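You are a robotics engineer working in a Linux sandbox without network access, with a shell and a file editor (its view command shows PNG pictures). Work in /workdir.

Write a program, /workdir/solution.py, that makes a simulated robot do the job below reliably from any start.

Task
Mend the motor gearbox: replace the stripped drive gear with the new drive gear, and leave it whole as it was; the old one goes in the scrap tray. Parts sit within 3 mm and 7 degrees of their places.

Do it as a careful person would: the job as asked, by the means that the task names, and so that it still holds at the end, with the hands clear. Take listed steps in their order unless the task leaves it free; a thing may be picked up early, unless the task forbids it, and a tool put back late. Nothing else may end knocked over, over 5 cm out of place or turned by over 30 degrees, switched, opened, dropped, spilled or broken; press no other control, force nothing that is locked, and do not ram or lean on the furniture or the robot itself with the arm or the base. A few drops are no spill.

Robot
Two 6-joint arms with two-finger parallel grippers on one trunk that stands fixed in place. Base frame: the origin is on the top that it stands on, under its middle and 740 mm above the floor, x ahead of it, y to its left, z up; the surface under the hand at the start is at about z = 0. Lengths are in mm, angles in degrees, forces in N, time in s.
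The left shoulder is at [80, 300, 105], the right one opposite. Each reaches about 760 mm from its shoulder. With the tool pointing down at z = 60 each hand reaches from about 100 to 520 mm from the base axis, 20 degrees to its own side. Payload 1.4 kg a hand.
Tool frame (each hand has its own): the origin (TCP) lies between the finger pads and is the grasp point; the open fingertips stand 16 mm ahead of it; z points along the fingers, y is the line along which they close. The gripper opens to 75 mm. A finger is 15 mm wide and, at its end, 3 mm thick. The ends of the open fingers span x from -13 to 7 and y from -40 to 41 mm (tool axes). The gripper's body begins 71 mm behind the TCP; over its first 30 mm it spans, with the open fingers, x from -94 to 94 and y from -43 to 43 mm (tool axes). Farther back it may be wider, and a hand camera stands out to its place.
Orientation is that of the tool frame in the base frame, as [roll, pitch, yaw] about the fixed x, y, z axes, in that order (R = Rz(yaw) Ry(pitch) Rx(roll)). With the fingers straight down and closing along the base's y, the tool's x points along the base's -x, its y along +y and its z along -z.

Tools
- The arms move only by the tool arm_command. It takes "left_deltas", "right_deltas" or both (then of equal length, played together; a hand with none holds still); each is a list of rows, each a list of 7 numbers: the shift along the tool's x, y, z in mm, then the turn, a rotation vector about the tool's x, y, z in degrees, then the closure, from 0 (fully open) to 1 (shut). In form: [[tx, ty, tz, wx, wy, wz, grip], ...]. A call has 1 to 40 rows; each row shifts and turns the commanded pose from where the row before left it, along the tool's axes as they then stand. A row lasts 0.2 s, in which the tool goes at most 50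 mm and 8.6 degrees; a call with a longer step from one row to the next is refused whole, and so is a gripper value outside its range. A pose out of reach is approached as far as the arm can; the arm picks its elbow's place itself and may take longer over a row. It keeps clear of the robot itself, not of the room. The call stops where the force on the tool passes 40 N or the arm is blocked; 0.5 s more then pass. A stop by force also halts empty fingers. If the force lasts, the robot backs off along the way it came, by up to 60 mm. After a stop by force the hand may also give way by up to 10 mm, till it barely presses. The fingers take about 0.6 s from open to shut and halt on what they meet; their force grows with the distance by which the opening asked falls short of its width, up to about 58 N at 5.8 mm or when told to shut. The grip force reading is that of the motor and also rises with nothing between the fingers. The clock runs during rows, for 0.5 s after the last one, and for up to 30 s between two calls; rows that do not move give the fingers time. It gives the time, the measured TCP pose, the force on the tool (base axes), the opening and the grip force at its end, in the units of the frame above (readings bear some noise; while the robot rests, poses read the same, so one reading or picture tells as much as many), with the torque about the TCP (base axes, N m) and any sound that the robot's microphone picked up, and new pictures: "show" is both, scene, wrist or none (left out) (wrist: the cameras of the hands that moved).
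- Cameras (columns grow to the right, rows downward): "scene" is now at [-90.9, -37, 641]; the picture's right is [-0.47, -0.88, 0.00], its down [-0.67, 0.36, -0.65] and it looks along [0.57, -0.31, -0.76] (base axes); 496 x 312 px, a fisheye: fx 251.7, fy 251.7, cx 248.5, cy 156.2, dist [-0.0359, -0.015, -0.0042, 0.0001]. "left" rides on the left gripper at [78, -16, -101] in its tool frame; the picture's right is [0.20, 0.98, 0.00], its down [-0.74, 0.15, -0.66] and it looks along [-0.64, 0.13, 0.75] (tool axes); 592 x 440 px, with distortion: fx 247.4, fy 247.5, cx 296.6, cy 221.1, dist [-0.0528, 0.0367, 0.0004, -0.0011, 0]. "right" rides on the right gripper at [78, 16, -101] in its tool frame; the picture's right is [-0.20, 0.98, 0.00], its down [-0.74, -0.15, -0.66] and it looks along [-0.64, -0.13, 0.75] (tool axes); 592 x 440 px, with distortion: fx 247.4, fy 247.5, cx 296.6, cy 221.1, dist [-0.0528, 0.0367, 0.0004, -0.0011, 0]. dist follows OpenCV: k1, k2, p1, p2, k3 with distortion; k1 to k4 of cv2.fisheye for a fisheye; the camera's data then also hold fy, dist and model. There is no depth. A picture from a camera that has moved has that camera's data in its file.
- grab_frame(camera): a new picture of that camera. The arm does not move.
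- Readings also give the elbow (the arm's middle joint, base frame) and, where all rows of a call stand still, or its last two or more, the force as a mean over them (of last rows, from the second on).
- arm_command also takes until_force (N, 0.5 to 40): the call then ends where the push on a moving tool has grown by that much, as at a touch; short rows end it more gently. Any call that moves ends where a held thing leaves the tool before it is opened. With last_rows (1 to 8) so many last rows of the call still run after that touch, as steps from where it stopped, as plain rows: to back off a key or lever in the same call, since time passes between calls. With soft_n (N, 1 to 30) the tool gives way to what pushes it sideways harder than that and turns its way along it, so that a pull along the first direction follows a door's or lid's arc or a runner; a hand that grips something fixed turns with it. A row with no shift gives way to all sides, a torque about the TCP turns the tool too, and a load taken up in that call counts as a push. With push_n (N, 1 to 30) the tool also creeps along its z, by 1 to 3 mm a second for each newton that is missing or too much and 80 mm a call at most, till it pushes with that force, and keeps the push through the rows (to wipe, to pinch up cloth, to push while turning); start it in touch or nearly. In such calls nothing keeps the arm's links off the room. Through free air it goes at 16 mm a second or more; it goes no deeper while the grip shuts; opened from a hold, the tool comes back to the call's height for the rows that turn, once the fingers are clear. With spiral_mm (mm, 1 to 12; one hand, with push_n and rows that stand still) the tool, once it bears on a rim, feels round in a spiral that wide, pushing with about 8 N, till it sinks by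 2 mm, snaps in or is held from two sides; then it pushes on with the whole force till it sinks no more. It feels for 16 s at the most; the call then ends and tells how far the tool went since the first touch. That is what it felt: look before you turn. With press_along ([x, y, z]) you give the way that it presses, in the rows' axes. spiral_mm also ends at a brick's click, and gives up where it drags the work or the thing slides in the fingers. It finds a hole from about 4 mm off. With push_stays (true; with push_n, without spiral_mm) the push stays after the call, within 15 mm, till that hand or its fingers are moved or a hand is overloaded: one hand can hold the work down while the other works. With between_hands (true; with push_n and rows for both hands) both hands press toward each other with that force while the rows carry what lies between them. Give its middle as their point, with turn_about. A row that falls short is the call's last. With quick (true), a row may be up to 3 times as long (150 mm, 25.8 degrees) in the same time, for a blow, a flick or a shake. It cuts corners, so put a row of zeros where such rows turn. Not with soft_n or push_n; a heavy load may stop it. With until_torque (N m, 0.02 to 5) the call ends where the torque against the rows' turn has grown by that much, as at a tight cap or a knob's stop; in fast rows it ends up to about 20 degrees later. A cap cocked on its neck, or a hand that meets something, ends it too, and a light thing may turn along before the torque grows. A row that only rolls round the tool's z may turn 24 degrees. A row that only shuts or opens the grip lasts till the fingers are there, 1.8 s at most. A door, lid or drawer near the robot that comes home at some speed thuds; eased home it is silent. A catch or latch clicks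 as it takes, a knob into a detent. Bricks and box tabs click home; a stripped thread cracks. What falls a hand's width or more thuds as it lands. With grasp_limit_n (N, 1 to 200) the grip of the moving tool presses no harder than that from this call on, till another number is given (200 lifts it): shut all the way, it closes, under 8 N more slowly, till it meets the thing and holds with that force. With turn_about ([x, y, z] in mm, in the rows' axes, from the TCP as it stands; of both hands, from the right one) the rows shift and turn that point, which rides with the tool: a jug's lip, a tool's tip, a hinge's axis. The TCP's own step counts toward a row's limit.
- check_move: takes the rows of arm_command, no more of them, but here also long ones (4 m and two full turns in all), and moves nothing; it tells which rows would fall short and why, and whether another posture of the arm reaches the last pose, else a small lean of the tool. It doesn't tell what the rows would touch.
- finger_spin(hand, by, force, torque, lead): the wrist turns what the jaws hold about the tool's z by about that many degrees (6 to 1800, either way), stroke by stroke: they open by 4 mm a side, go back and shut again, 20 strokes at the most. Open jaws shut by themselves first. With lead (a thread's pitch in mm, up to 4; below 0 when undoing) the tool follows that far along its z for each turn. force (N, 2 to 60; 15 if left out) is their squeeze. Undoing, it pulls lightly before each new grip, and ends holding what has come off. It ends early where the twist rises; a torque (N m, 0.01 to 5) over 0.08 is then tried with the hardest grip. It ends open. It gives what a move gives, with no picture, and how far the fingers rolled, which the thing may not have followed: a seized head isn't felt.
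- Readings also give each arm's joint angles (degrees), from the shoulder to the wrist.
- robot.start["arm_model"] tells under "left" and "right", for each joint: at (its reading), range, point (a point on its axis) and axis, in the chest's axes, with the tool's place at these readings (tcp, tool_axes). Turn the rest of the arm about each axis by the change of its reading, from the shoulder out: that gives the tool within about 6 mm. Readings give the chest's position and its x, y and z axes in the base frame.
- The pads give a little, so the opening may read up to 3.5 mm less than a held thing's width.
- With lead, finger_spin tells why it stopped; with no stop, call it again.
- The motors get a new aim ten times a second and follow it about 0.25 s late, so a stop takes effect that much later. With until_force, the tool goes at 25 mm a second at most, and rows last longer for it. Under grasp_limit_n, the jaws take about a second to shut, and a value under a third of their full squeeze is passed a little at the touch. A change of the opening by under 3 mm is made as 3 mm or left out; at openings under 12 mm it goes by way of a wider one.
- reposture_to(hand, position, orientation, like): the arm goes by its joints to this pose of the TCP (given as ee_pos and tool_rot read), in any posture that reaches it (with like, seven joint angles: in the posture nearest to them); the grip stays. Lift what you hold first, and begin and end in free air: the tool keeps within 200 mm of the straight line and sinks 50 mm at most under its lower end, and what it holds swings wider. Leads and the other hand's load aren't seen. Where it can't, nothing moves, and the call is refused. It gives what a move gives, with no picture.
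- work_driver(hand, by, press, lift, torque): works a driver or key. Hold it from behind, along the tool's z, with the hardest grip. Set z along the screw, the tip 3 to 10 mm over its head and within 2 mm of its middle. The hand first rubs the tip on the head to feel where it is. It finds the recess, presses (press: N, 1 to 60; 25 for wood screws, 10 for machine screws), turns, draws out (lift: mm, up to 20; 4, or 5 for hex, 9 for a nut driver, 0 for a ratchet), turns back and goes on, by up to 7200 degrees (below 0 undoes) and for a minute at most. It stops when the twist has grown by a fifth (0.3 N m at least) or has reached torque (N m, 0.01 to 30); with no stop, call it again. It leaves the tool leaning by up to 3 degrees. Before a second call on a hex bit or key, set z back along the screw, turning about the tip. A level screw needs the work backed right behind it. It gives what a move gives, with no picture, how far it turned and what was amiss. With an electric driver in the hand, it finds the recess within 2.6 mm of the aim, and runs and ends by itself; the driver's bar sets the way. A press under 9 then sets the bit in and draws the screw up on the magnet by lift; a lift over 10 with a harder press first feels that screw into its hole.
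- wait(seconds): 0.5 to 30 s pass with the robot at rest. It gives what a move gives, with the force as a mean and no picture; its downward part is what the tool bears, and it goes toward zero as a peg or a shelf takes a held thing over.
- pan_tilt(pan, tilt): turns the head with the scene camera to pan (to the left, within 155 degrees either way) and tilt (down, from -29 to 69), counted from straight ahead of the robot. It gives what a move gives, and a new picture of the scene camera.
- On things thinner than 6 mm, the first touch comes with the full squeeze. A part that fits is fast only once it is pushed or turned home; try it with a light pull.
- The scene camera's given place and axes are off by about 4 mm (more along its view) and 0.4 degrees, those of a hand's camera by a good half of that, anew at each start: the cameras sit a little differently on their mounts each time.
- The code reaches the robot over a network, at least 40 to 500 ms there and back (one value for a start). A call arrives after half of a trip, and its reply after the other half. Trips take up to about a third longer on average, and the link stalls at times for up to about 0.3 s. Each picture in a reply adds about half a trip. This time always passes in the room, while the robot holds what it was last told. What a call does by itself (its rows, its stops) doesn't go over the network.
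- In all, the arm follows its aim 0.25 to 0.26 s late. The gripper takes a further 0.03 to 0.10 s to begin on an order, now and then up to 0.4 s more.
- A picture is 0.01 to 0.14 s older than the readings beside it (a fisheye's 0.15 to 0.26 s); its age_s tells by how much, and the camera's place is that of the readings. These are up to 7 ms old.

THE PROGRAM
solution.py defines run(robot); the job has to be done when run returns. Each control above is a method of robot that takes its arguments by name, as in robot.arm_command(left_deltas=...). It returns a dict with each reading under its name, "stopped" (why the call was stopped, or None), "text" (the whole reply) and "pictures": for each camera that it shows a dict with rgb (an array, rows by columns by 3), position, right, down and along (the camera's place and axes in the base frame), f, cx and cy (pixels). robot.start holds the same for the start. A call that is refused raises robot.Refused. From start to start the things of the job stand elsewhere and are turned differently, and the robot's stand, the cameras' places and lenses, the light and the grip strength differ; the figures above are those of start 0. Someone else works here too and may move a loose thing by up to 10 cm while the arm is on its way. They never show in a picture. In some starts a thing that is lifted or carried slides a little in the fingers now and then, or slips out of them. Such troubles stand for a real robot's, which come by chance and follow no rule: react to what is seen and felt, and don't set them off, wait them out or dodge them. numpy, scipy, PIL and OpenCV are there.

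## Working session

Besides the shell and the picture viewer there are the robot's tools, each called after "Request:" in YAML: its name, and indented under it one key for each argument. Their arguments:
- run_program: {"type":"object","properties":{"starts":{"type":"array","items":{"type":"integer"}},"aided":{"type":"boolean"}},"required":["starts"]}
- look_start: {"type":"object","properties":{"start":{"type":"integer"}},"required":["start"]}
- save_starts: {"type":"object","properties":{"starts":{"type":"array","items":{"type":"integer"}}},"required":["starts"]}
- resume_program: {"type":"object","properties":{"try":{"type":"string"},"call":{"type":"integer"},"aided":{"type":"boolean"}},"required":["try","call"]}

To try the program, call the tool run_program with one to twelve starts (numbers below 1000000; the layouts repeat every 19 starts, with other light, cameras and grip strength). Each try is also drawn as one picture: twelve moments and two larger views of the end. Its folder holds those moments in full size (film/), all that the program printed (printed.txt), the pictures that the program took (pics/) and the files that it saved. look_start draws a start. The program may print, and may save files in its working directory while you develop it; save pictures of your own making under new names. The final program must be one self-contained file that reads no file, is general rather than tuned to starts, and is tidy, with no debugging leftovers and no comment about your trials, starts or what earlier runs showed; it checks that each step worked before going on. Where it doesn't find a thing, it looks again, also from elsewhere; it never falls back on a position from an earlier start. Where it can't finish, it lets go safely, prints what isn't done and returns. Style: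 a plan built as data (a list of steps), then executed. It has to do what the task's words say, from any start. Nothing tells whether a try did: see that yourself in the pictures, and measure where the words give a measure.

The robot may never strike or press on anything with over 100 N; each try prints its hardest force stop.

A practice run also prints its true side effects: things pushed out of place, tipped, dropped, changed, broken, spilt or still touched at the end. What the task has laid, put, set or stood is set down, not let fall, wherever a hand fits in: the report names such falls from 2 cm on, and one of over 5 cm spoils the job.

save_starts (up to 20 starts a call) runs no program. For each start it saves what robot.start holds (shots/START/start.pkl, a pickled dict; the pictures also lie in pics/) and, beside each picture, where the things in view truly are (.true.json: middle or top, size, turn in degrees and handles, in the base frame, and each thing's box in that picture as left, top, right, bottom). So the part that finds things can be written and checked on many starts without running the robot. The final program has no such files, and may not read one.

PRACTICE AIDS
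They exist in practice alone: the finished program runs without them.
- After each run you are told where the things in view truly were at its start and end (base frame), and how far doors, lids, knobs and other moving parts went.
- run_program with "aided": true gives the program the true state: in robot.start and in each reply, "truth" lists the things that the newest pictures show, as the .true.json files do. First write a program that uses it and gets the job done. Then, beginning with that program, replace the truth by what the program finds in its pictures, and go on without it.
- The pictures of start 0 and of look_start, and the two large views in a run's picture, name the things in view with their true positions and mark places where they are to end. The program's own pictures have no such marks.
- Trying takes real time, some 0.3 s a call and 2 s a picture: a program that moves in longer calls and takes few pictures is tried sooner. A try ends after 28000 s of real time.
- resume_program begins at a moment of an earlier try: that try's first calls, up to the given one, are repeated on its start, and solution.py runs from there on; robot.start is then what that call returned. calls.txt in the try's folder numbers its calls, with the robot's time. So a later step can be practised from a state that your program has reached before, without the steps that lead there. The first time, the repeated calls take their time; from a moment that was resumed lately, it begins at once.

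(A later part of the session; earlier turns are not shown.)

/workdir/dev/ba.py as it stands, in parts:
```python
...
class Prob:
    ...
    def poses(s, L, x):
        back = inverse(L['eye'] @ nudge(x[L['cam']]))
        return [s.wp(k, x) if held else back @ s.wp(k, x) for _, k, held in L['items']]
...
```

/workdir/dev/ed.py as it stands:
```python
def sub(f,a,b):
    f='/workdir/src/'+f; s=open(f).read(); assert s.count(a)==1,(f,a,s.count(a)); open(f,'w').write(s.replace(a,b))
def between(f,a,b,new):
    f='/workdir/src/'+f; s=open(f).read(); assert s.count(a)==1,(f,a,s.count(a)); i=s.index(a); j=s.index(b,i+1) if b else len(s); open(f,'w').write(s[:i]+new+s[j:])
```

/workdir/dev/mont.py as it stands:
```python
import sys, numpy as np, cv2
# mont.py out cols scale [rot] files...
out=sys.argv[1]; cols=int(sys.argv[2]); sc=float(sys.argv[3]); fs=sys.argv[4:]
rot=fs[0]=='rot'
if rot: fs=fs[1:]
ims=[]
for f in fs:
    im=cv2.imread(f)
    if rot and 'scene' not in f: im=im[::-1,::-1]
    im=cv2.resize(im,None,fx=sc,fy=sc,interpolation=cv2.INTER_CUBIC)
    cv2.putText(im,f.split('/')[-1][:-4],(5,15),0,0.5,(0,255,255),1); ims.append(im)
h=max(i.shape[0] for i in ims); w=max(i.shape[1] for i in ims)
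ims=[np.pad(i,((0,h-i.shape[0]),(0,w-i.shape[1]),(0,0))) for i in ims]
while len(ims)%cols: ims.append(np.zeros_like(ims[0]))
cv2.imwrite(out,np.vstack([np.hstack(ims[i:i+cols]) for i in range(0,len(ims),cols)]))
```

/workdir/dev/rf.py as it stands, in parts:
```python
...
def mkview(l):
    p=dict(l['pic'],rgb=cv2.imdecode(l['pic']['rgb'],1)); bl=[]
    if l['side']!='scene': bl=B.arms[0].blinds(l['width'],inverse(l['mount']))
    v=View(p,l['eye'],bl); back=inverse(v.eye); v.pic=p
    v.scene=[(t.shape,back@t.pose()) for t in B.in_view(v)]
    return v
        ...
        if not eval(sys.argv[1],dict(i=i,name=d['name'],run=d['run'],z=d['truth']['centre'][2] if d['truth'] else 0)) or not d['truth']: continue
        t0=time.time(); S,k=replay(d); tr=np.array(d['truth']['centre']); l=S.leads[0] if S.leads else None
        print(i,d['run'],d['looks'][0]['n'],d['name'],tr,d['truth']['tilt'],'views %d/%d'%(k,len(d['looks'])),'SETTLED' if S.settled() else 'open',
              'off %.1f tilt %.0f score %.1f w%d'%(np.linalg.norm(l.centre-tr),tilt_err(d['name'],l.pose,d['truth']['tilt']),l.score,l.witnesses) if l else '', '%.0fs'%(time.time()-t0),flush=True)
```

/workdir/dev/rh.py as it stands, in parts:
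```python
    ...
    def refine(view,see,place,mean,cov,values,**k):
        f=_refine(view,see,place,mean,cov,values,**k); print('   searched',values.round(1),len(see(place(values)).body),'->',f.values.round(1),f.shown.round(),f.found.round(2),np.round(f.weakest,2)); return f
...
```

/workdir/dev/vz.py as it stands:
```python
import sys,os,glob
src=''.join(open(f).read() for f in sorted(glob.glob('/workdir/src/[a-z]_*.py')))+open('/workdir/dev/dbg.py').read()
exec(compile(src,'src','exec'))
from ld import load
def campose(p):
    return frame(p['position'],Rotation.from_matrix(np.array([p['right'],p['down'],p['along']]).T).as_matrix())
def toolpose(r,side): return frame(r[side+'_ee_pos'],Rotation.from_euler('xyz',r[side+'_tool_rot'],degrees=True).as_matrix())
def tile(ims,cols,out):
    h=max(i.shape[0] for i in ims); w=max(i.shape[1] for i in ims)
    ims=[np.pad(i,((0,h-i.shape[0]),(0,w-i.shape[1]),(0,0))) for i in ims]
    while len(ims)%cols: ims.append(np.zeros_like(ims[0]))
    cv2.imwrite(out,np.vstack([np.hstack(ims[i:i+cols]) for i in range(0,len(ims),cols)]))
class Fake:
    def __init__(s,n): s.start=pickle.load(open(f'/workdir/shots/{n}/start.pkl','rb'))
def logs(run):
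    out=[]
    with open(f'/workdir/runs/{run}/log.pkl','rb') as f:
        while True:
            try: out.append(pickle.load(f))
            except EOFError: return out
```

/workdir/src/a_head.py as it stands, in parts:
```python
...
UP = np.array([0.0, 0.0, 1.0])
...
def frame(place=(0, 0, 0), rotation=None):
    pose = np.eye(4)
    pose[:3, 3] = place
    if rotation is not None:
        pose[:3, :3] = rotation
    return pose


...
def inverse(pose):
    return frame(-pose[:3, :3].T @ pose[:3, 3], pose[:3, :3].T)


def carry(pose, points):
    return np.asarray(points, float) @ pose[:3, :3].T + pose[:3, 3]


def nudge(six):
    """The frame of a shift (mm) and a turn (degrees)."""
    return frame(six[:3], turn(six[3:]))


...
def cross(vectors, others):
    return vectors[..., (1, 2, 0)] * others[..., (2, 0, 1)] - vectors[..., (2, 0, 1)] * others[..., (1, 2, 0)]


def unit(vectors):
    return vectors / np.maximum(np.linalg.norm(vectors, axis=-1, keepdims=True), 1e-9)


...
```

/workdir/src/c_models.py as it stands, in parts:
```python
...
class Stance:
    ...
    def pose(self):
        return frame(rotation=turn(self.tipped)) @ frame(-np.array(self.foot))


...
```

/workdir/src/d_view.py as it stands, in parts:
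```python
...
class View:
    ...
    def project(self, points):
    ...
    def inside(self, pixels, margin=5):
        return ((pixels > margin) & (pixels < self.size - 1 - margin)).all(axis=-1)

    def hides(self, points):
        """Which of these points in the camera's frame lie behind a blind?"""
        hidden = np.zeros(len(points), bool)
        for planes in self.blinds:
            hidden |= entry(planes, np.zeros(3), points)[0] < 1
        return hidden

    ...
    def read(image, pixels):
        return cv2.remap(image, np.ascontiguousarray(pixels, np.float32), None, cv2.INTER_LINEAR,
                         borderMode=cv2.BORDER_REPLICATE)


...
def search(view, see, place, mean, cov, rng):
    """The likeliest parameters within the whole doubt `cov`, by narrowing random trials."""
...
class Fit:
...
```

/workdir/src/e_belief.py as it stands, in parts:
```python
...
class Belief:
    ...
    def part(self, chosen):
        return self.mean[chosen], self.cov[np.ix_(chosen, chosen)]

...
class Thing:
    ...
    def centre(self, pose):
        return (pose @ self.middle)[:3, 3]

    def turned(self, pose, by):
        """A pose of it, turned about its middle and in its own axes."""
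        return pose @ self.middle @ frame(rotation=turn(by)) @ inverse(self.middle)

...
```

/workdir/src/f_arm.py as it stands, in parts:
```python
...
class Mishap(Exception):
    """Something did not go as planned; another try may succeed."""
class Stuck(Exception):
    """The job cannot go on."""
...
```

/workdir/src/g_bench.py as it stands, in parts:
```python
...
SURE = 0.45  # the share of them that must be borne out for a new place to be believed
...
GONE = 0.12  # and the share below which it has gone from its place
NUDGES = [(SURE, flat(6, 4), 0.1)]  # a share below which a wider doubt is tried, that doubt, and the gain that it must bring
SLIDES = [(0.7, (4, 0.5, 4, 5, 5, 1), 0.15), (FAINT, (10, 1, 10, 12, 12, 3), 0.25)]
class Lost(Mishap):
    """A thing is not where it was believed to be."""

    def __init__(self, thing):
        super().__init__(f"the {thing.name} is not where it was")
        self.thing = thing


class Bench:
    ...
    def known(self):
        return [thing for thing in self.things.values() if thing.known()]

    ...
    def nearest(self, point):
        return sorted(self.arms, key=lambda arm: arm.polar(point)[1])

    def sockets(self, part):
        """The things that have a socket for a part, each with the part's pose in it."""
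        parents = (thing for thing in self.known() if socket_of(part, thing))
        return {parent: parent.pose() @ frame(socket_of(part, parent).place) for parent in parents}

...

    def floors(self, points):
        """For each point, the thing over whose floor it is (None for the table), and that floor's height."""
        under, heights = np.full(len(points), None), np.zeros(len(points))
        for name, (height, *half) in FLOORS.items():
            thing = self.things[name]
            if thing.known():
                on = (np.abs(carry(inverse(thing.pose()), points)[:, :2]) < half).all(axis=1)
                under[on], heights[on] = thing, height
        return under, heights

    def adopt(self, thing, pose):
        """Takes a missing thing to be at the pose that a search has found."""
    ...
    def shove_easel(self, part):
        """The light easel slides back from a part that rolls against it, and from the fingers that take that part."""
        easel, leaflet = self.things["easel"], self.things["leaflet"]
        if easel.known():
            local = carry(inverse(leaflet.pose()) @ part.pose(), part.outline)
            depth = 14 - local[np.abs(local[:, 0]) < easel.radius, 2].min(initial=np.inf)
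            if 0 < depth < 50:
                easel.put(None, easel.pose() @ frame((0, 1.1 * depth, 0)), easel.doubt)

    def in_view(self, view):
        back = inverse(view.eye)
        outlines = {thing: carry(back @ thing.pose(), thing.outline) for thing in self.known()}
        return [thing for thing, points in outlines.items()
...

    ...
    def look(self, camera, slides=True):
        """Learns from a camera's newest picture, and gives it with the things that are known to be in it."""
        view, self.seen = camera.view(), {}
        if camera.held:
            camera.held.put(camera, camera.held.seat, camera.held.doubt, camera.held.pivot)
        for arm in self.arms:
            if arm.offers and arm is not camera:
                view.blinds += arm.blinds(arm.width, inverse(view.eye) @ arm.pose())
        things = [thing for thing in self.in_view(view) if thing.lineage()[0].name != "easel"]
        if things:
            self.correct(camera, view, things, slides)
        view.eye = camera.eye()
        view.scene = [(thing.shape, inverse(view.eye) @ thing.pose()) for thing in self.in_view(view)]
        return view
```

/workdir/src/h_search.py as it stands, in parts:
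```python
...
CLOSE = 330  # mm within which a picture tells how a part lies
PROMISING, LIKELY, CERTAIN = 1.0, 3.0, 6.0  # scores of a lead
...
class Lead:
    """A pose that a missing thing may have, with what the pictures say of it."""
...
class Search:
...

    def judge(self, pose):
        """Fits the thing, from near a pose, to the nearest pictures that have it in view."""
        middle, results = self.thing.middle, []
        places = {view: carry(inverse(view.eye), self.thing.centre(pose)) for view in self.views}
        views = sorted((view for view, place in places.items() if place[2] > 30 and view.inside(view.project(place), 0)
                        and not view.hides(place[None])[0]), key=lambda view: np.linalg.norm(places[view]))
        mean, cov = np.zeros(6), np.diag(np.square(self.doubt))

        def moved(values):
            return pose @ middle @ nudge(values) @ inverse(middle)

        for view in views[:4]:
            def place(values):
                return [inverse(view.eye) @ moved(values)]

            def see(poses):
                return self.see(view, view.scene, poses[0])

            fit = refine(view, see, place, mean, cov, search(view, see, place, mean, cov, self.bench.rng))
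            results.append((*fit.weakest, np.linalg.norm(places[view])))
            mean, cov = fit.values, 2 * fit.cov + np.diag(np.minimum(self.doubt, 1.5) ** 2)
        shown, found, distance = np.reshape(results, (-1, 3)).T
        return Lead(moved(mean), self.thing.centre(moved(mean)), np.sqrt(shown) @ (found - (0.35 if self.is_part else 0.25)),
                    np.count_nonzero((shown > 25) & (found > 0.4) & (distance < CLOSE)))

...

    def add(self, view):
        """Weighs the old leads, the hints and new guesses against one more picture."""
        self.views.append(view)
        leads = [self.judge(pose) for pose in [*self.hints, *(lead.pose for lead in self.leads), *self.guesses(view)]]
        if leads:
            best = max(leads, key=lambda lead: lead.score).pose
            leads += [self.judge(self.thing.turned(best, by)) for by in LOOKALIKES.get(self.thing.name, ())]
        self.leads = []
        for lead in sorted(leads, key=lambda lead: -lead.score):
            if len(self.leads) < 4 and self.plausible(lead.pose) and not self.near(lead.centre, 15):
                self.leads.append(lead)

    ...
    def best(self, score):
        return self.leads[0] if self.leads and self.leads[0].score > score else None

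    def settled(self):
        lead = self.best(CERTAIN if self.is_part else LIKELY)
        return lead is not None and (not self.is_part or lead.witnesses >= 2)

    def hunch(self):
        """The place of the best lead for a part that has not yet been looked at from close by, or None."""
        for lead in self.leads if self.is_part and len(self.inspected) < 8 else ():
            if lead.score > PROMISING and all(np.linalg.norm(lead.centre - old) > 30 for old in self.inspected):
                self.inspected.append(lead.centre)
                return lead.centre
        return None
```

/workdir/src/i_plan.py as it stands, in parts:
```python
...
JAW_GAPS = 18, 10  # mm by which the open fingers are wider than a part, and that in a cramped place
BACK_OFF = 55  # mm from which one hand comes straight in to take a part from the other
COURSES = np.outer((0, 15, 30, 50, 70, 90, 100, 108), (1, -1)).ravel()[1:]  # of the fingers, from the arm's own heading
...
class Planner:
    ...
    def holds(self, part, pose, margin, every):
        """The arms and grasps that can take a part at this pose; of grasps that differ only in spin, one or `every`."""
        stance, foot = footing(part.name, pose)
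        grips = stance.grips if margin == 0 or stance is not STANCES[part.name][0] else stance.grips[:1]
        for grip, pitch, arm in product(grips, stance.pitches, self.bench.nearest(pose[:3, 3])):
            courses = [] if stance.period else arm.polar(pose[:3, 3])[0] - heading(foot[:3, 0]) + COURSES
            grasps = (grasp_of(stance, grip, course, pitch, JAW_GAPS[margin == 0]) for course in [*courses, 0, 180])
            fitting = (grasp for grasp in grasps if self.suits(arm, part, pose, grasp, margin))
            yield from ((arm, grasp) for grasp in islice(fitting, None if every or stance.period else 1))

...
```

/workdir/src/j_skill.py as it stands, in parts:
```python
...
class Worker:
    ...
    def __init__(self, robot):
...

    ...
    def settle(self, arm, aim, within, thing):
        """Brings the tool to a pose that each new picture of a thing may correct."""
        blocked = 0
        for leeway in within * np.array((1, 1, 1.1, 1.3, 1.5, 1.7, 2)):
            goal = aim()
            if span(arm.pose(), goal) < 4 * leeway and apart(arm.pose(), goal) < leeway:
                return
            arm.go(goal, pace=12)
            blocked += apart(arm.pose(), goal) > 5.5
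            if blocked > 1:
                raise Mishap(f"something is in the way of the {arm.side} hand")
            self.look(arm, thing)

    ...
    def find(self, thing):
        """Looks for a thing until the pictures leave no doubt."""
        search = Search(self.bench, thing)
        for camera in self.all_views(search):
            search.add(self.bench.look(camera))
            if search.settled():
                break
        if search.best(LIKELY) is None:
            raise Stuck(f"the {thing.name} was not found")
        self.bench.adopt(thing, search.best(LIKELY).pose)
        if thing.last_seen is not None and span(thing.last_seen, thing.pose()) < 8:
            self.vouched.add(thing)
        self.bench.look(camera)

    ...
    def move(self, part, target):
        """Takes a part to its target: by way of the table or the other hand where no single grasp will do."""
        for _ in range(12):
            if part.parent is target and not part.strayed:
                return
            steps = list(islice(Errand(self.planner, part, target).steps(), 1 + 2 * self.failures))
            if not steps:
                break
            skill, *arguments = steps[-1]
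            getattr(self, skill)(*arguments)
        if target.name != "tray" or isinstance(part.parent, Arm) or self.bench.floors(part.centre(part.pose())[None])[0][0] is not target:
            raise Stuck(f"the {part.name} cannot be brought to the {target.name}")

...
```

```bash
cd /workdir; awk '/>> find spacer/,/<< find/' runs/021_start50/notes.txt | grep -v "^  #" | cut -c1-260; python dev/mont.py /tmp/m.jpg 3 0.45 $(ls runs/021_start50/v07[89]*.jpg runs/021_start50/v08*.jpg)
```

```text
>> find spacer #78
LOOK 79 left 0.7s cover 0.70 coil 0.86 armature 0.64 board 0.95 rest 0.33 moved [ 0.3  0.9  0.5  0.  -0.2  0.2]  
>> add #79
<< add [([408.0, 416.0, 10.0], 90, np.float64(0.0), np.int64(0)), ([402.0, 394.0, 10.0], 90, np.float64(0.0), np.int64(0)), ([542.0, 282.0, 10.0], 42, np.float64(0.0), np.int64(0)), ([286.0, 506.0, 19.0], 90, np.float64(0.0), np.int64(0))] 4s
>> park right #79
LOOK 80 left 0.5s coil 0.76 armature 0.49 board 0.98 moved [ 0.8 -1.4 -0.3 -0.1 -0.  -0.2]  
>> add #80
<< add [([343.0, 568.0, 14.0], 90, np.float64(0.3), np.int64(0)), ([542.0, 282.0, 10.0], 42, np.float64(0.0), np.int64(0)), ([360.0, 432.0, 19.0], 90, np.float64(0.0), np.int64(0)), ([234.0, 556.0, 10.0], 42, np.float64(0.0), np.int64(0))] 6s
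>> park left #80
>> park right #81
LOOK 83 head 0.4s case 0.58 cover 0.91 coil 0.70 armature 0.65 bearing 0.52 ratchet 0.71 old gear 0.76 new gear 0.89 board 0.52 spares 0.65 tray 0.70 moved [ 0.2 -0.1 -0.1  0.   0.  -0. ]  
>> add #83
<< add [([542.0, 282.0, 10.0], 42, np.float64(0.0), np.int64(0)), ([360.0, 432.0, 19.0], 90, np.float64(0.0), np.int64(0)), ([234.0, 556.0, 10.0], 42, np.float64(0.0), np.int64(0)), ([374.0, 414.0, 19.0], 42, np.float64(0.0), np.int64(0))] 6s
>> park right #83
LOOK 84 left 0.9s cover 0.61 coil 0.63 armature 0.73 bearing 0.83 ratchet 0.78 board 0.99 rest 0.59 moved [ 0.1  0.8  0.5  0.1 -0.1  0.3]  
>> add #84
<< add [([359.0, 419.0, 8.0], 31, np.float64(0.8), np.int64(0)), ([542.0, 282.0, 10.0], 42, np.float64(0.0), np.int64(0)), ([360.0, 432.0, 19.0], 90, np.float64(0.0), np.int64(0)), ([234.0, 556.0, 10.0], 42, np.float64(0.0), np.int64(0))] 8s
>> park right #84
LOOK 85 left 0.4s coil 0.73 board 0.96 moved [ 0.2  0.1 -0.5 -0.  -0.  -0. ]  
>> add #85
<< add [([345.0, 573.0, 9.0], 73, np.float64(0.8), np.int64(0)), ([542.0, 282.0, 10.0], 42, np.float64(0.0), np.int64(0)), ([360.0, 432.0, 19.0], 90, np.float64(0.0), np.int64(0)), ([356.0, 419.0, 7.0], 35, np.float64(-0.9), np.int64(0))] 7s
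>> park right #85
LOOK 86 left 0.5s armature 0.40 board 0.99 rest 0.63 moved [ 0.2  0.5 -0.4  0.2  0.1  0.2]  
>> add #86
<< add [([409.0, 321.0, 18.0], 73, np.float64(0.6), np.int64(1)), ([542.0, 282.0, 10.0], 42, np.float64(0.0), np.int64(0)), ([360.0, 432.0, 19.0], 90, np.float64(0.0), np.int64(0)), ([364.0, 414.0, 19.0], 90, np.float64(0.0), np.int64(0))] 7s
>> park right #86
LOOK 87 left 0.2s board 1.00 moved [ 0.5 -1.2 -0.3 -0.1  0.  -0.2]  
>> add #87
<< add [([345.0, 568.0, 17.0], 79, np.float64(7.5), np.int64(1)), ([410.0, 322.0, 16.0], 77, np.float64(4.4), np.int64(1)), ([542.0, 282.0, 10.0], 42, np.float64(0.0), np.int64(0)), ([364.0, 414.0, 19.0], 90, np.float64(0.0), np.int64(0))] 9s
>> park right #87
LOOK 88 left 0.5s coil 0.90 board 0.94 moved [ 0.8 -0.1 -0.2  0.  -0.1 -0.2]  
>> add #88
<< add [([345.0, 566.0, 17.0], 79, np.float64(6.0), np.int64(1)), ([410.0, 322.0, 15.0], 78, np.float64(2.5), np.int64(0)), ([542.0, 282.0, 10.0], 42, np.float64(0.0), np.int64(0)), ([364.0, 414.0, 19.0], 90, np.float64(0.0), np.int64(0))] 9s
>> park right #88
LOOK 89 left 0.2s coil 0.76 board 0.74 moved [ 0.3 -0.1  0.1  0.   0.  -0. ]  
>> add #89
<< add [([344.0, 565.0, 18.0], 81, np.float64(7.3), np.int64(2)), ([410.0, 322.0, 15.0], 78, np.float64(2.3), np.int64(0)), ([175.0, 488.0, 14.0], 6, np.float64(0.1), np.int64(0)), ([542.0, 282.0, 10.0], 42, np.float64(0.0), np.int64(0))] 8s
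LOOK 89 left 0.1s coil 0.76 spacer 0.91 board 0.71 moved [ 0.3 -0.3  0.   0.   0.  -0. ]  
<< find (array([344., 566.,  18.]), 'lean 96', 'yaw 14', None) 69s
```

View /tmp/m.jpg

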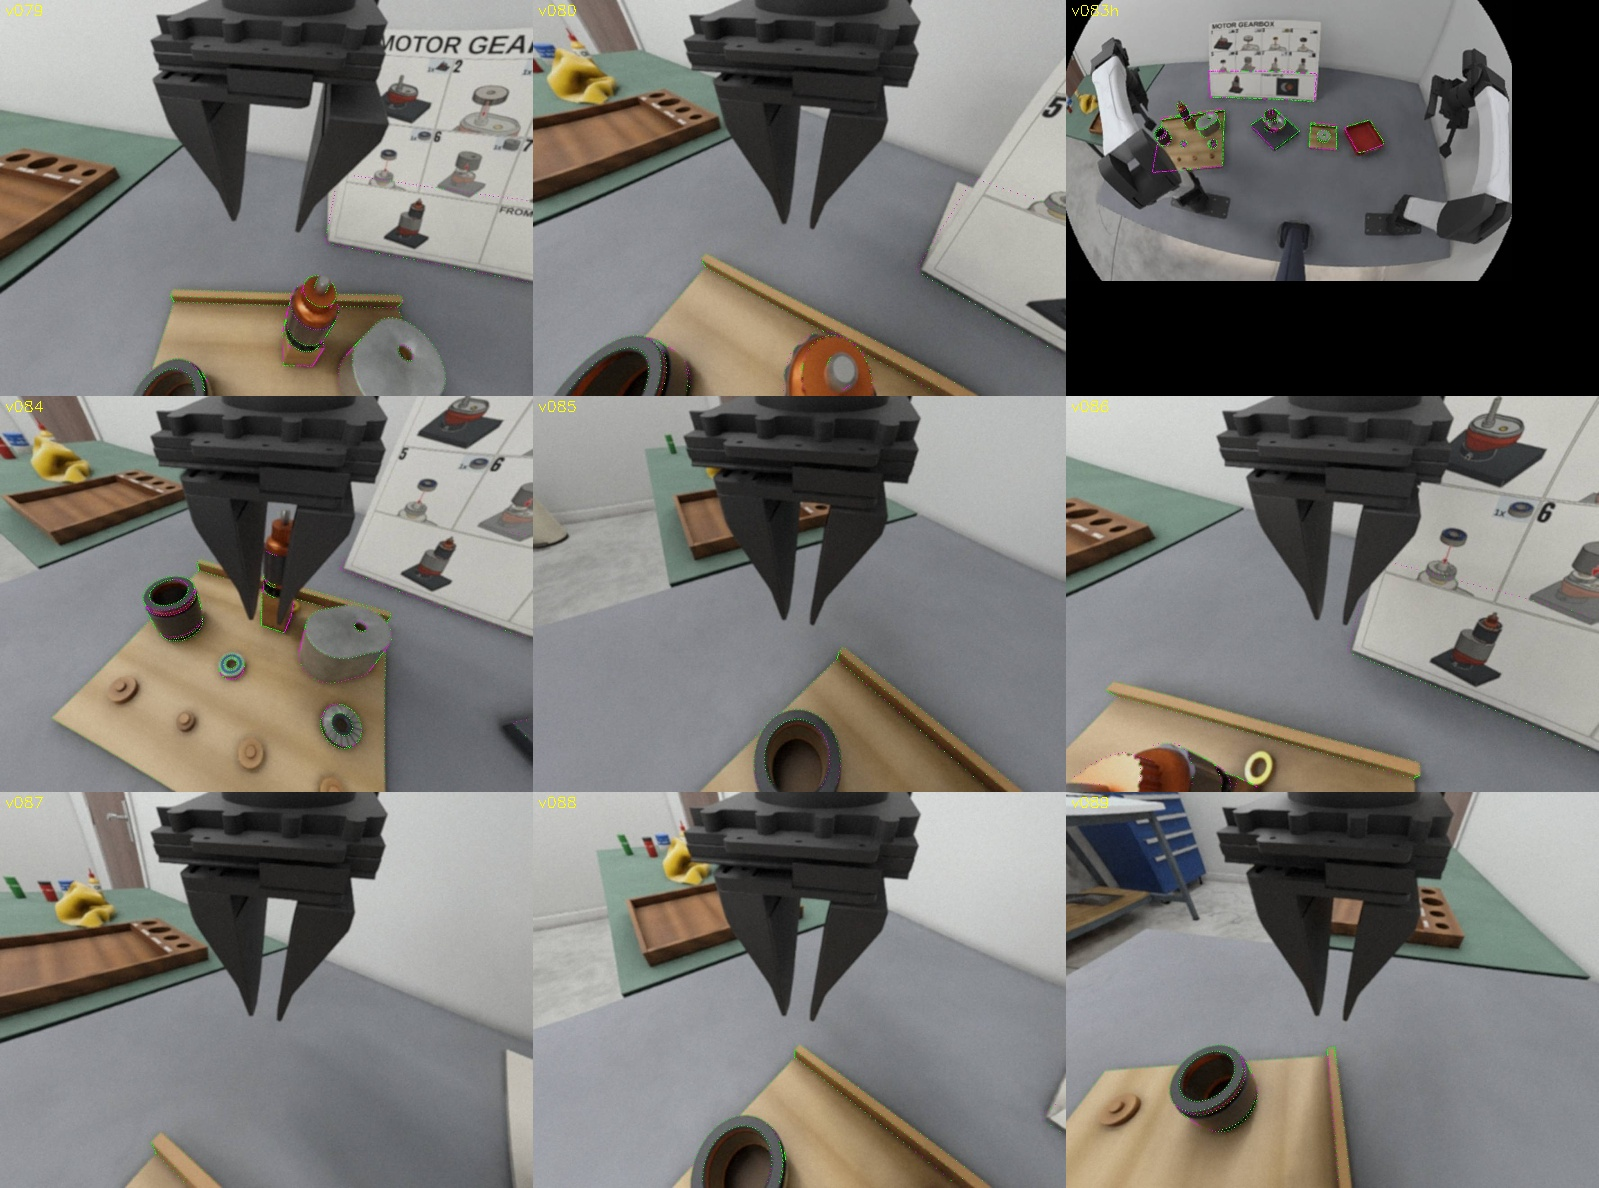

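```bash
cd /workdir; awk '/>> find armature/,/!! find/' runs/021_start52/notes.txt | grep  "^<< add" | sed 's/np.float64//g; s/np.int64//g' | cut -c1-200 | head -40; ls runs/021_start52/v27[7-9]*.jpg runs/021_start52/v28*.jpg | head -9 | xargs python dev/mont.py /tmp/m.jpg 3 0.45
```

```text
<< add [([544.0, 192.0, 17.0], 90, (0.0), (0)), ([632.0, 294.0, 17.0], 90, (0.0), (0)), ([634.0, 42.0, 17.0], 90, (0.0), (0)), ([636.0, 92.0, 17.0], 90, (0.0), (0))] 7s
<< add [([544.0, 192.0, 17.0], 90, (0.0), (0)), ([632.0, 294.0, 17.0], 90, (0.0), (0)), ([634.0, 42.0, 17.0], 90, (0.0), (0)), ([636.0, 92.0, 17.0], 90, (0.0), (0))] 13s
<< add [([309.0, 622.0, 19.0], 97, (0.4), (0)), ([544.0, 192.0, 17.0], 90, (0.0), (0)), ([632.0, 294.0, 17.0], 90, (0.0), (0)), ([634.0, 42.0, 17.0], 90, (0.0), (0))] 8s
<< add [([530.0, 192.0, 15.0], 82, (0.5), (0)), ([312.0, 620.0, 19.0], 100, (0.5), (0)), ([632.0, 294.0, 17.0], 90, (0.0), (0)), ([634.0, 42.0, 17.0], 90, (0.0), (0))] 15s
<< add [([632.0, 294.0, 17.0], 90, (0.0), (0)), ([634.0, 42.0, 17.0], 90, (0.0), (0)), ([580.0, 34.0, 17.0], 90, (0.0), (0)), ([538.0, 150.0, 17.0], 90, (0.0), (0))] 16s
<< add [([632.0, 294.0, 17.0], 90, (0.0), (0)), ([634.0, 42.0, 17.0], 90, (0.0), (0)), ([580.0, 34.0, 17.0], 90, (0.0), (0)), ([530.0, 158.0, 24.0], 94, (-4.0), (0))] 18s
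<< add [([453.0, 89.0, 31.0], 79, (0.5), (0)), ([632.0, 294.0, 17.0], 90, (0.0), (0)), ([634.0, 42.0, 17.0], 90, (0.0), (0)), ([580.0, 34.0, 17.0], 90, (0.0), (0))] 18s
<< add [([632.0, 294.0, 17.0], 90, (0.0), (0)), ([634.0, 42.0, 17.0], 90, (0.0), (0)), ([578.0, 60.0, 17.0], 90, (0.0), (0)), ([534.0, 111.0, 18.0], 87, (-1.1), (0))] 16s
<< add [([632.0, 294.0, 17.0], 90, (0.0), (0)), ([634.0, 42.0, 17.0], 90, (0.0), (0)), ([578.0, 60.0, 17.0], 90, (0.0), (0)), ([535.0, 107.0, 16.0], 90, (-1.4), (0))] 15s
<< add [([632.0, 294.0, 17.0], 90, (0.0), (0)), ([634.0, 42.0, 17.0], 90, (0.0), (0)), ([578.0, 60.0, 17.0], 90, (0.0), (0)), ([187.0, 205.0, 71.0], 15, (-2.7), (0))] 12s
<< add [([522.0, 198.0, 14.0], 91, (1.3), (1)), ([632.0, 294.0, 17.0], 90, (0.0), (0)), ([634.0, 42.0, 17.0], 90, (0.0), (0)), ([578.0, 60.0, 17.0], 90, (0.0), (0))] 14s
<< add [([522.0, 199.0, 13.0], 90, (2.8), (2)), ([632.0, 294.0, 17.0], 90, (0.0), (0)), ([634.0, 42.0, 17.0], 90, (0.0), (0)), ([578.0, 60.0, 17.0], 90, (0.0), (0))] 12s
<< add [([632.0, 294.0, 17.0], 90, (0.0), (0)), ([634.0, 42.0, 17.0], 90, (0.0), (0)), ([578.0, 60.0, 17.0], 90, (0.0), (0)), ([594.0, 140.0, 17.0], 90, (0.0), (0))] 13s
<< add [([632.0, 294.0, 17.0], 90, (0.0), (0)), ([634.0, 42.0, 17.0], 90, (0.0), (0)), ([578.0, 60.0, 17.0], 90, (0.0), (0)), ([594.0, 140.0, 17.0], 90, (0.0), (0))] 16s
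<< add [([632.0, 294.0, 17.0], 90, (0.0), (0)), ([634.0, 42.0, 17.0], 90, (0.0), (0)), ([578.0, 60.0, 17.0], 90, (0.0), (0)), ([594.0, 140.0, 17.0], 90, (0.0), (0))] 14s
<< add [([632.0, 294.0, 17.0], 90, (0.0), (0)), ([634.0, 42.0, 17.0], 90, (0.0), (0)), ([578.0, 60.0, 17.0], 90, (0.0), (0)), ([594.0, 140.0, 17.0], 90, (0.0), (0))] 13s
<< add [([632.0, 294.0, 17.0], 90, (0.0), (0)), ([634.0, 42.0, 17.0], 90, (0.0), (0)), ([578.0, 60.0, 17.0], 90, (0.0), (0)), ([594.0, 140.0, 17.0], 90, (0.0), (0))] 13s
<< add [([632.0, 294.0, 17.0], 90, (0.0), (0)), ([634.0, 42.0, 17.0], 90, (0.0), (0)), ([578.0, 60.0, 17.0], 90, (0.0), (0)), ([594.0, 140.0, 17.0], 90, (0.0), (0))] 15s
<< add [([632.0, 294.0, 17.0], 90, (0.0), (0)), ([634.0, 42.0, 17.0], 90, (0.0), (0)), ([578.0, 60.0, 17.0], 90, (0.0), (0)), ([594.0, 140.0, 17.0], 90, (0.0), (0))] 14s
<< add [([632.0, 294.0, 17.0], 90, (0.0), (0)), ([634.0, 42.0, 17.0], 90, (0.0), (0)), ([578.0, 60.0, 17.0], 90, (0.0), (0)), ([594.0, 140.0, 17.0], 90, (0.0), (0))] 10s
<< add [([632.0, 294.0, 17.0], 90, (0.0), (0)), ([634.0, 42.0, 17.0], 90, (0.0), (0)), ([578.0, 60.0, 17.0], 90, (0.0), (0)), ([594.0, 140.0, 17.0], 90, (0.0), (0))] 14s
<< add [([632.0, 294.0, 17.0], 90, (0.0), (0)), ([634.0, 42.0, 17.0], 90, (0.0), (0)), ([578.0, 60.0, 17.0], 90, (0.0), (0)), ([594.0, 140.0, 17.0], 90, (0.0), (0))] 12s
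<< add [([632.0, 294.0, 17.0], 90, (0.0), (0)), ([634.0, 42.0, 17.0], 90, (0.0), (0)), ([578.0, 60.0, 17.0], 90, (0.0), (0)), ([594.0, 140.0, 17.0], 90, (0.0), (0))] 14s
```

View /tmp/m.jpg

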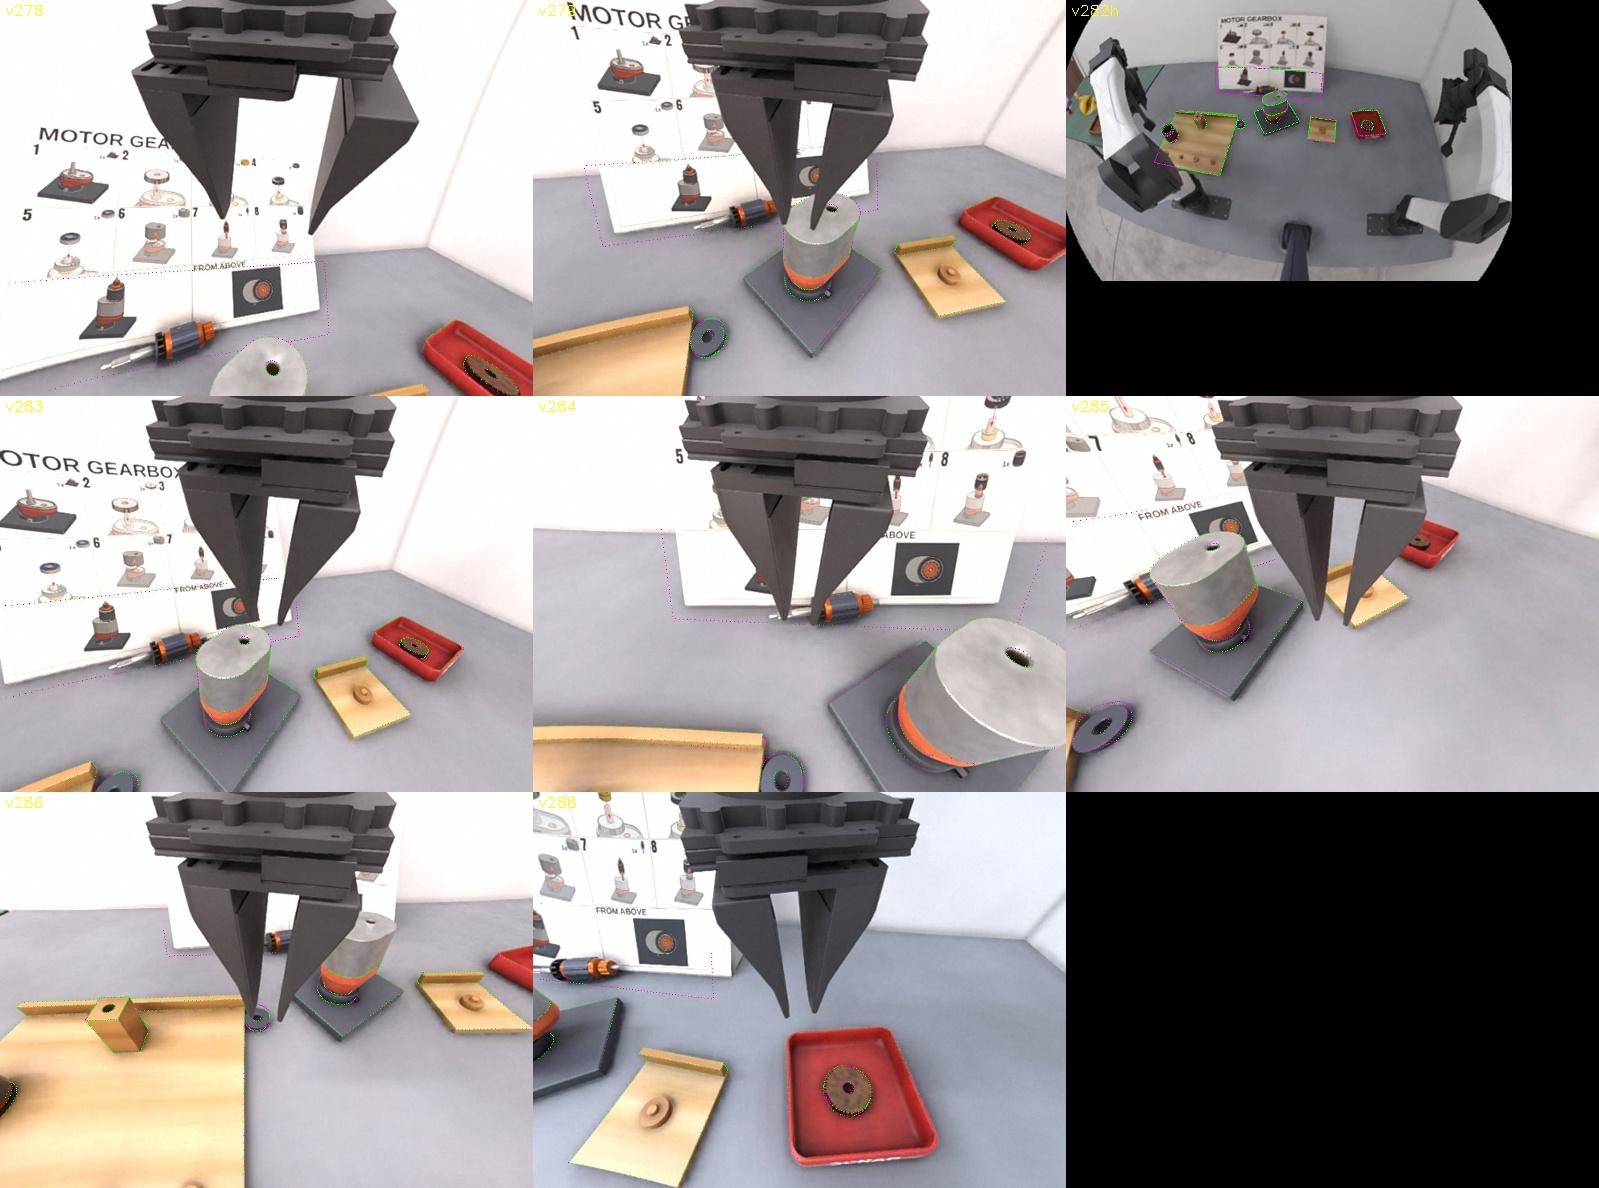

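```bash
cd /workdir; rm -rf /tmp/src_v3; cp -r src /tmp/src_v3; cd dev; cat > /tmp/e.py <<'EOF'
from ed import *
# the leaflet gives way
sub('g_bench.py','''NUDGES = [(SURE''','''GIVE = 45  # mm by which a rolling part may push the leaflet back
NUDGES = [(SURE''')
sub('g_bench.py','''    def floors(self, points):''','''    def backdrop(self, things):
        """The shapes and poses of things among which a missing one is sought; the leaflet as far back as it may be."""
        return [(thing.shape, thing.pose() @ frame(-UP * GIVE * (thing.name == "leaflet"))) for thing in things]

    def floors(self, points):''')
sub('g_bench.py','if 0 < depth < 50:','if 0 < depth < GIVE + 20:')
sub('g_bench.py','''        view.scene = [(thing.shape, inverse(view.eye) @ thing.pose()) for thing in self.in_view(view)]''',
'''        view.scene = [(shape, inverse(view.eye) @ pose) for shape, pose in self.backdrop(self.in_view(view))]''')
# the search
between('h_search.py','    def judge(self, pose):','    def add(self, view):','''    def judge(self, pose, level=False):
        """Fits the thing, from near a pose, to the nearest pictures that have it in view."""
        middle, results = self.thing.middle, []
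        places = {view: carry(inverse(view.eye), self.thing.centre(pose)) for view in self.views}
        views = sorted((view for view, place in places.items() if place[2] > 30 and view.inside(view.project(place), 0)
                        and not view.hides(place[None])[0]), key=lambda view: np.linalg.norm(places[view]))
        doubt = np.minimum(self.doubt, (6, 6, 3, 0.5, 0.5, 15)) if level else self.doubt
        mean, cov = np.zeros(6), np.diag(np.square(doubt))

        def moved(values):
            return pose @ middle @ nudge(values) @ inverse(middle)

        for view in views[:4]:
            def place(values):
                return [inverse(view.eye) @ moved(values)]

            def see(poses):
                return self.see(view, view.scene, poses[0])

            starts = [mean] * self.is_part + [search(view, see, place, mean, cov, self.bench.rng)]
            fit = max((refine(view, see, place, mean, cov, start) for start in starts), key=Fit.score)
            results.append((*fit.weakest, np.linalg.norm(places[view])))
            mean, cov = fit.values, 2 * fit.cov + np.diag(np.minimum(doubt, 1.5) ** 2)
        shown, found, distance = np.reshape(results, (-1, 3)).T
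        return Lead(moved(mean), self.thing.centre(moved(mean)), np.sqrt(shown) @ (found - (0.35 if self.is_part else 0.25)),
                    np.count_nonzero((shown > 25) & (found > 0.4) & (distance < CLOSE)))

    def plausible(self, pose):
        """Does the thing at this pose rest on something, and not sink into it?"""
        if not self.is_part or any(np.linalg.norm(self.thing.centre(pose) - self.thing.centre(place)) < 4
                                   for place in self.bench.sockets(self.thing).values()):
            return True
        skin = carry(pose, self.thing.outline)
        core = self.thing.centre(pose) + (skin - self.thing.centre(pose)) / 4
        gaps = [(skin[:, 2].min(), core[:, 2].mean())]
        for shape, place in self.bench.backdrop(self.bench.known()):
            local = [carry(inverse(place), points) for points in (skin, core)]
            gaps += [(solid.distance(local[0]).min(), solid.distance(local[1]).mean()) for solid in shape]
        outer, inner = np.min(gaps, axis=0)
        return -4.5 < outer < 7 and inner > -1

''')
sub('h_search.py','if len(self.leads) < 4 and self.plausible','if lead.score and len(self.leads) < 4 and self.plausible')
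between('h_search.py','    def settled(self):','    def hunch(self):','''    def settled(self, witnesses=2):
        lead = self.best(CERTAIN if self.is_part else LIKELY)
        return lead is not None and (not self.is_part or lead.witnesses >= witnesses)

    def verdict(self):
        """The pose of the best lead; that of a part is set level if the pictures allow this nearly as well."""
        lead = self.leads[0]
        up = lead.pose[2, :3] * np.sign(lead.pose[2, 2])
        if not self.is_part or up[2] < 0.4:
            return lead.pose
        level = self.judge(self.thing.turned(lead.pose, np.degrees(np.arccos(min(up[2], 1))) * unit(cross(UP, up))), True)
        return level.pose if level.score > 0.75 * lead.score else lead.pose

''')
sub('j_skill.py','''            if search.settled():
                break
        if search.best(LIKELY) is None:
            raise Stuck(f"the {thing.name} was not found")
        self.bench.adopt(thing, search.best(LIKELY).pose)''','''            if search.settled(witnesses=2 + (self.failures > 1)):
                break
        if search.best(LIKELY) is None:
            raise Stuck(f"the {thing.name} was not found")
        self.bench.adopt(thing, search.verdict())''')
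sub('j_skill.py','''            self.bench.adopt(thing, search.best(LIKELY).pose)''','''            self.bench.adopt(thing, search.verdict())''')
# more grasps for small parts in cramped places
sub('i_plan.py','''BACK_OFF = 55 ''','''CRAMPED_PITCHES = 100, 48, 110  # further pitches for a small part in a cramped place
BACK_OFF = 55 ''')
sub('i_plan.py','''        for grip, pitch, arm in product(grips, stance.pitches, self.bench.nearest(pose[:3, 3])):''',
'''        pitches = dict.fromkeys(stance.pitches + CRAMPED_PITCHES * (margin == 0 and part.height < 20))
        for grip, pitch, arm in product(grips, pitches, self.bench.nearest(pose[:3, 3])):''')
# look again where a stray part cannot be had
sub('g_bench.py','''    def __init__(self, thing):
        super().__init__(f"the {thing.name} is not where it was")''','''    def __init__(self, thing, sign="is not where it was"):
        super().__init__(f"the {thing.name} {sign}")''')
sub('j_skill.py','''            if blocked > 1:
''','''            if blocked > 1 and thing and thing.strayed:
                raise Lost(thing, "does not lie as it seemed to")
            if blocked > 1:
''')
sub('j_skill.py','''        if target.name != "tray" or isinstance(part.parent, Arm) or self.bench.floors(part.centre(part.pose())[None])[0][0] is not target:
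            raise Stuck(f"the {part.name} cannot be brought to the {target.name}")''',
'''        if isinstance(part.parent, Arm):
            raise Mishap(f"the {part.name} cannot be brought to the {target.name} as it is held")
        if target.name != "tray" or self.bench.floors(part.centre(part.pose())[None])[0][0] is not target:
            raise Lost(part, "cannot be gripped where it seems to be")''')
EOF
python /tmp/e.py; sed -i 's/v.scene=\[(t.shape,back@t.pose()) for t in B.in_view(v)\]/v.scene=[(s,back@p) for s,p in B.backdrop(B.in_view(v))]/' rf.py
python - <<'EOF'
s=open('/workdir/dev/rf.py').read()
s=s.replace("l=S.leads[0] if S.leads else None\n","l=S.leads[0] if S.leads else None\n        if l: l.pose=S.verdict(); l.centre=S.thing.centre(l.pose)\n")
open('/workdir/dev/rf.py','w').write(s)
EOF
export OMP_NUM_THREADS=1; (python rf.py "i%2==0" > /tmp/rf0.txt 2>&1 & python rf.py "i%2==1" > /tmp/rf1.txt 2>&1; wait); sort -k4,4 -k1,1n /tmp/rf0.txt /tmp/rf1.txt
```

```text
                                   ^^^^^^^^^^
                                   ^^^^^^^^^^
                        ~~~~~~^^^
                        ~~~~~~^^^
          ~~~~~~^^^
          ~~~~~~^^^
    S.add(mkview(l))
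    S.add(mkview(l))
  File "/workdir/dev/rf.py", line 27, in mkview
  File "/workdir/dev/rf.py", line 27, in mkview
  File "/workdir/dev/rf.py", line 34, in replay
  File "/workdir/dev/rf.py", line 34, in replay
  File "/workdir/dev/rf.py", line 41, in <module>
  File "/workdir/dev/rf.py", line 41, in <module>
Traceback (most recent call last):
Traceback (most recent call last):
AttributeError: 'Bench' object has no attribute 'backdrop'
AttributeError: 'Bench' object has no attribute 'backdrop'
    v.scene=[(s,back@p) for s,p in B.backdrop(B.in_view(v))]
    v.scene=[(s,back@p) for s,p in B.backdrop(B.in_view(v))]
    t0=time.time(); S,k=replay(d); tr=np.array(d['truth']['centre']); l=S.leads[0] if S.leads else None
    t0=time.time(); S,k=replay(d); tr=np.array(d['truth']['centre']); l=S.leads[0] if S.leads else NoneTraceback (most recent call last):
  File "/tmp/e.py", line 1, in <module>
    from ed import *
ModuleNotFoundError: No module named 'ed'
```

```bash
cd /workdir/dev; export OMP_NUM_THREADS=1; PYTHONPATH=. python /tmp/e.py && (timeout 560 python rf.py "i%2==0 and z<70" > /tmp/rf0.txt 2>&1 & timeout 560 python rf.py "i%2==1 and z<70" > /tmp/rf1.txt 2>&1; wait); sort -k4,4 -k1,1n /tmp/rf0.txt /tmp/rf1.txt
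```

```text
15 021_start49 256 armature [399. 294.  25.] 103 views 3/3 SETTLED off 2.4 tilt 0 score 11.8 w2 42s
16 021_start49 268 armature [197. -12.  17.] 90 views 2/2 SETTLED off 1.8 tilt 0 score 14.5 w2 17s
46 021_start52 278 armature [527. 195.  17.] 90 views 8/23 open off 4.9 tilt 1 score 15.7 w1 134s
53 021_start54 235 armature [493. 255.  17.] 90 views 2/3 SETTLED off 3.0 tilt 1 score 7.4 w2 24s
54 021_start54 248 armature [192.  -5.  17.] 90 views 2/2 SETTLED off 0.4 tilt 0 score 11.4 w2 17s
3 019_start43 69 bearing [322. 276.  13.] 0 views 2/2 SETTLED off 3.6 tilt 0 score 14.2 w2 14s
18 021_start49 212 bearing [366. 228.   8.] 159 views 2/2 SETTLED off 3.2 tilt 6 score 13.0 w2 15s
25 021_start50 170 bearing [395. 211.   4.] 180 views 2/2 SETTLED off 1.2 tilt 0 score 14.1 w2 16s
55 021_start54 185 bearing [500. 298.   4.] 180 views 2/2 SETTLED off 0.9 tilt 0 score 13.2 w2 14s
63 021_start55 153 bearing [324. 508.  13.] 0 views 2/2 SETTLED off 3.3 tilt 0 score 18.7 w2 14s
14 021_start49 334 coil [431. 248.  26.] 0 views 3/3 SETTLED off 1.2 tilt 0 score 6.6 w2 20s
44 021_start52 322 coil [487. 199.  28.] 90 views 4/4 SETTLED off 3.6 tilt 1 score 10.2 w2 33s
45 021_start52 329 coil [487. 199.  28.] 90 views 3/3 SETTLED off 4.4 tilt 1 score 6.7 w3 29s
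59 021_start55 238 coil [242. 538.  35.] 0 views 3/3 SETTLED off 2.9 tilt 0 score 13.0 w2 23s
75 021_start57 240 coil [280. 644.  26.] 0 views 4/4 SETTLED off 2.1 tilt 0 score 19.8 w2 28s
47 021_start52 248 cover [355. 215.  29.] 10 views 3/3 SETTLED off 3.2 tilt 1 score 13.8 w2 29s
61 021_start55 172 cover [320. 276.  28.] 90 views 5/5 SETTLED off 3.7 tilt 1 score 20.3 w4 62s
67 021_start56 276 cover [203.   1.  24.] 0 views 2/2 SETTLED off 2.3 tilt 0 score 7.6 w2 19s
0 019_start39 116 new gear [327. -53.  22.] 0 views 2/2 SETTLED off 3.3 tilt 0 score 9.0 w2 12s
4 019_start45 101 new gear [389. -50.  22.] 0 views 2/2 SETTLED off 2.6 tilt 0 score 11.6 w2 11s
13 021_start48 103 new gear [326.   3.  23.] 26 views 2/2 SETTLED off 3.8 tilt 4 score 13.9 w2 14s
24 021_start49 152 new gear [433.  48.  15.] 149 views 7/7 open off 1.7 tilt 0 score 4.2 w3 65s
43 021_start51 110 new gear [370.   1.  13.] 22 views 2/2 SETTLED off 2.7 tilt 0 score 8.8 w2 14s
51 021_start52 132 new gear [386. -42.  20.] 18 views 2/2 SETTLED off 3.5 tilt 0 score 9.3 w2 15s
52 021_start53 103 new gear [ 320. -126.   22.] 0 views 2/2 SETTLED off 3.7 tilt 0 score 11.6 w2 16s
58 021_start54 122 new gear [397. -73.  22.] 155 views 2/2 open off 0.5 tilt 3 score 5.8 w2 14s
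23 021_start49 121 old gear [414.  60.  21.] 0 views 2/2 SETTLED off 3.0 tilt 7 score 13.2 w2 13s
50 021_start52 109 old gear [471.  33.   5.] 0 views 2/2 SETTLED off 2.4 tilt 5 score 13.4 w2 14s
57 021_start54 98 old gear [452.  58.  14.] 155 views 2/2 SETTLED off 1.0 tilt 3 score 10.6 w2 13s
65 021_start55 88 old gear [368. -19.  30.] 0 views 2/2 open off 2.4 tilt 0 score 4.2 w1 12s
73 021_start56 94 old gear [ 371. -148.    5.] 0 views 2/7 SETTLED off 4.5 tilt 0 score 8.5 w2 11s
2 019_start42 76 ratchet [433. 209.   5.] 0 views 3/3 SETTLED off 3.1 tilt 0 score 16.5 w2 28s
31 021_start50 123 ratchet [367. 179.  21.] 180 views 2/2 SETTLED off 5.5 tilt 0 score 8.6 w2 20s
32 021_start50 147 ratchet [203.   3.   5.] 0 views 2/2 SETTLED off 0.8 tilt 0 score 10.7 w2 15s
40 021_start51 148 ratchet [388. 402.  14.] 0 views 2/2 SETTLED off 3.3 tilt 0 score 11.8 w2 18s
48 021_start52 169 ratchet [365. 235.   5.] 180 views 5/5 SETTLED off 3.1 tilt 0 score 8.0 w2 51s
56 021_start54 161 ratchet [358. 495.  14.] 0 views 2/2 SETTLED off 2.2 tilt 0 score 11.5 w2 17s
69 021_start56 165 ratchet [327. 362.  14.] 0 views 2/2 SETTLED off 3.0 tilt 1 score 9.0 w2 16s
71 021_start56 198 ratchet [201.   2.   5.] 0 views 2/2 SETTLED off 2.9 tilt 0 score 11.0 w2 14s
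1 019_start41 81 spacer [238. 439.  13.] 0 views 3/3 open off 6.8 tilt 0 score 3.1 w2 16s
12 021_start48 79 spacer [388. 463.  13.] 0 views 2/2 SETTLED off 5.2 tilt 0 score 6.6 w2 11s
20 021_start49 89 spacer [292. 265.  13.] 0 views 2/2 SETTLED off 3.0 tilt 0 score 8.2 w2 10s
21 021_start49 95 spacer [305. 260.  13.] 0 views 3/3 SETTLED off 0.5 tilt 3 score 7.1 w2 16s
22 021_start49 102 spacer [309. 265.  13.] 0 views 2/2 open off 1.7 tilt 0 score 4.4 w2 10s
33 021_start50 79 spacer [356. 416.  13.] 180 views 8/9 open off 153.3 tilt 79 score 0.8 w0 60s
42 021_start51 138 spacer [336. 262.  13.] 180 views 2/2 SETTLED off 2.9 tilt 0 score 6.0 w2 11s
49 021_start52 88 spacer [348. 461.  13.] 0 views 2/2 SETTLED off 2.4 tilt 0 score 8.3 w2 9s
```

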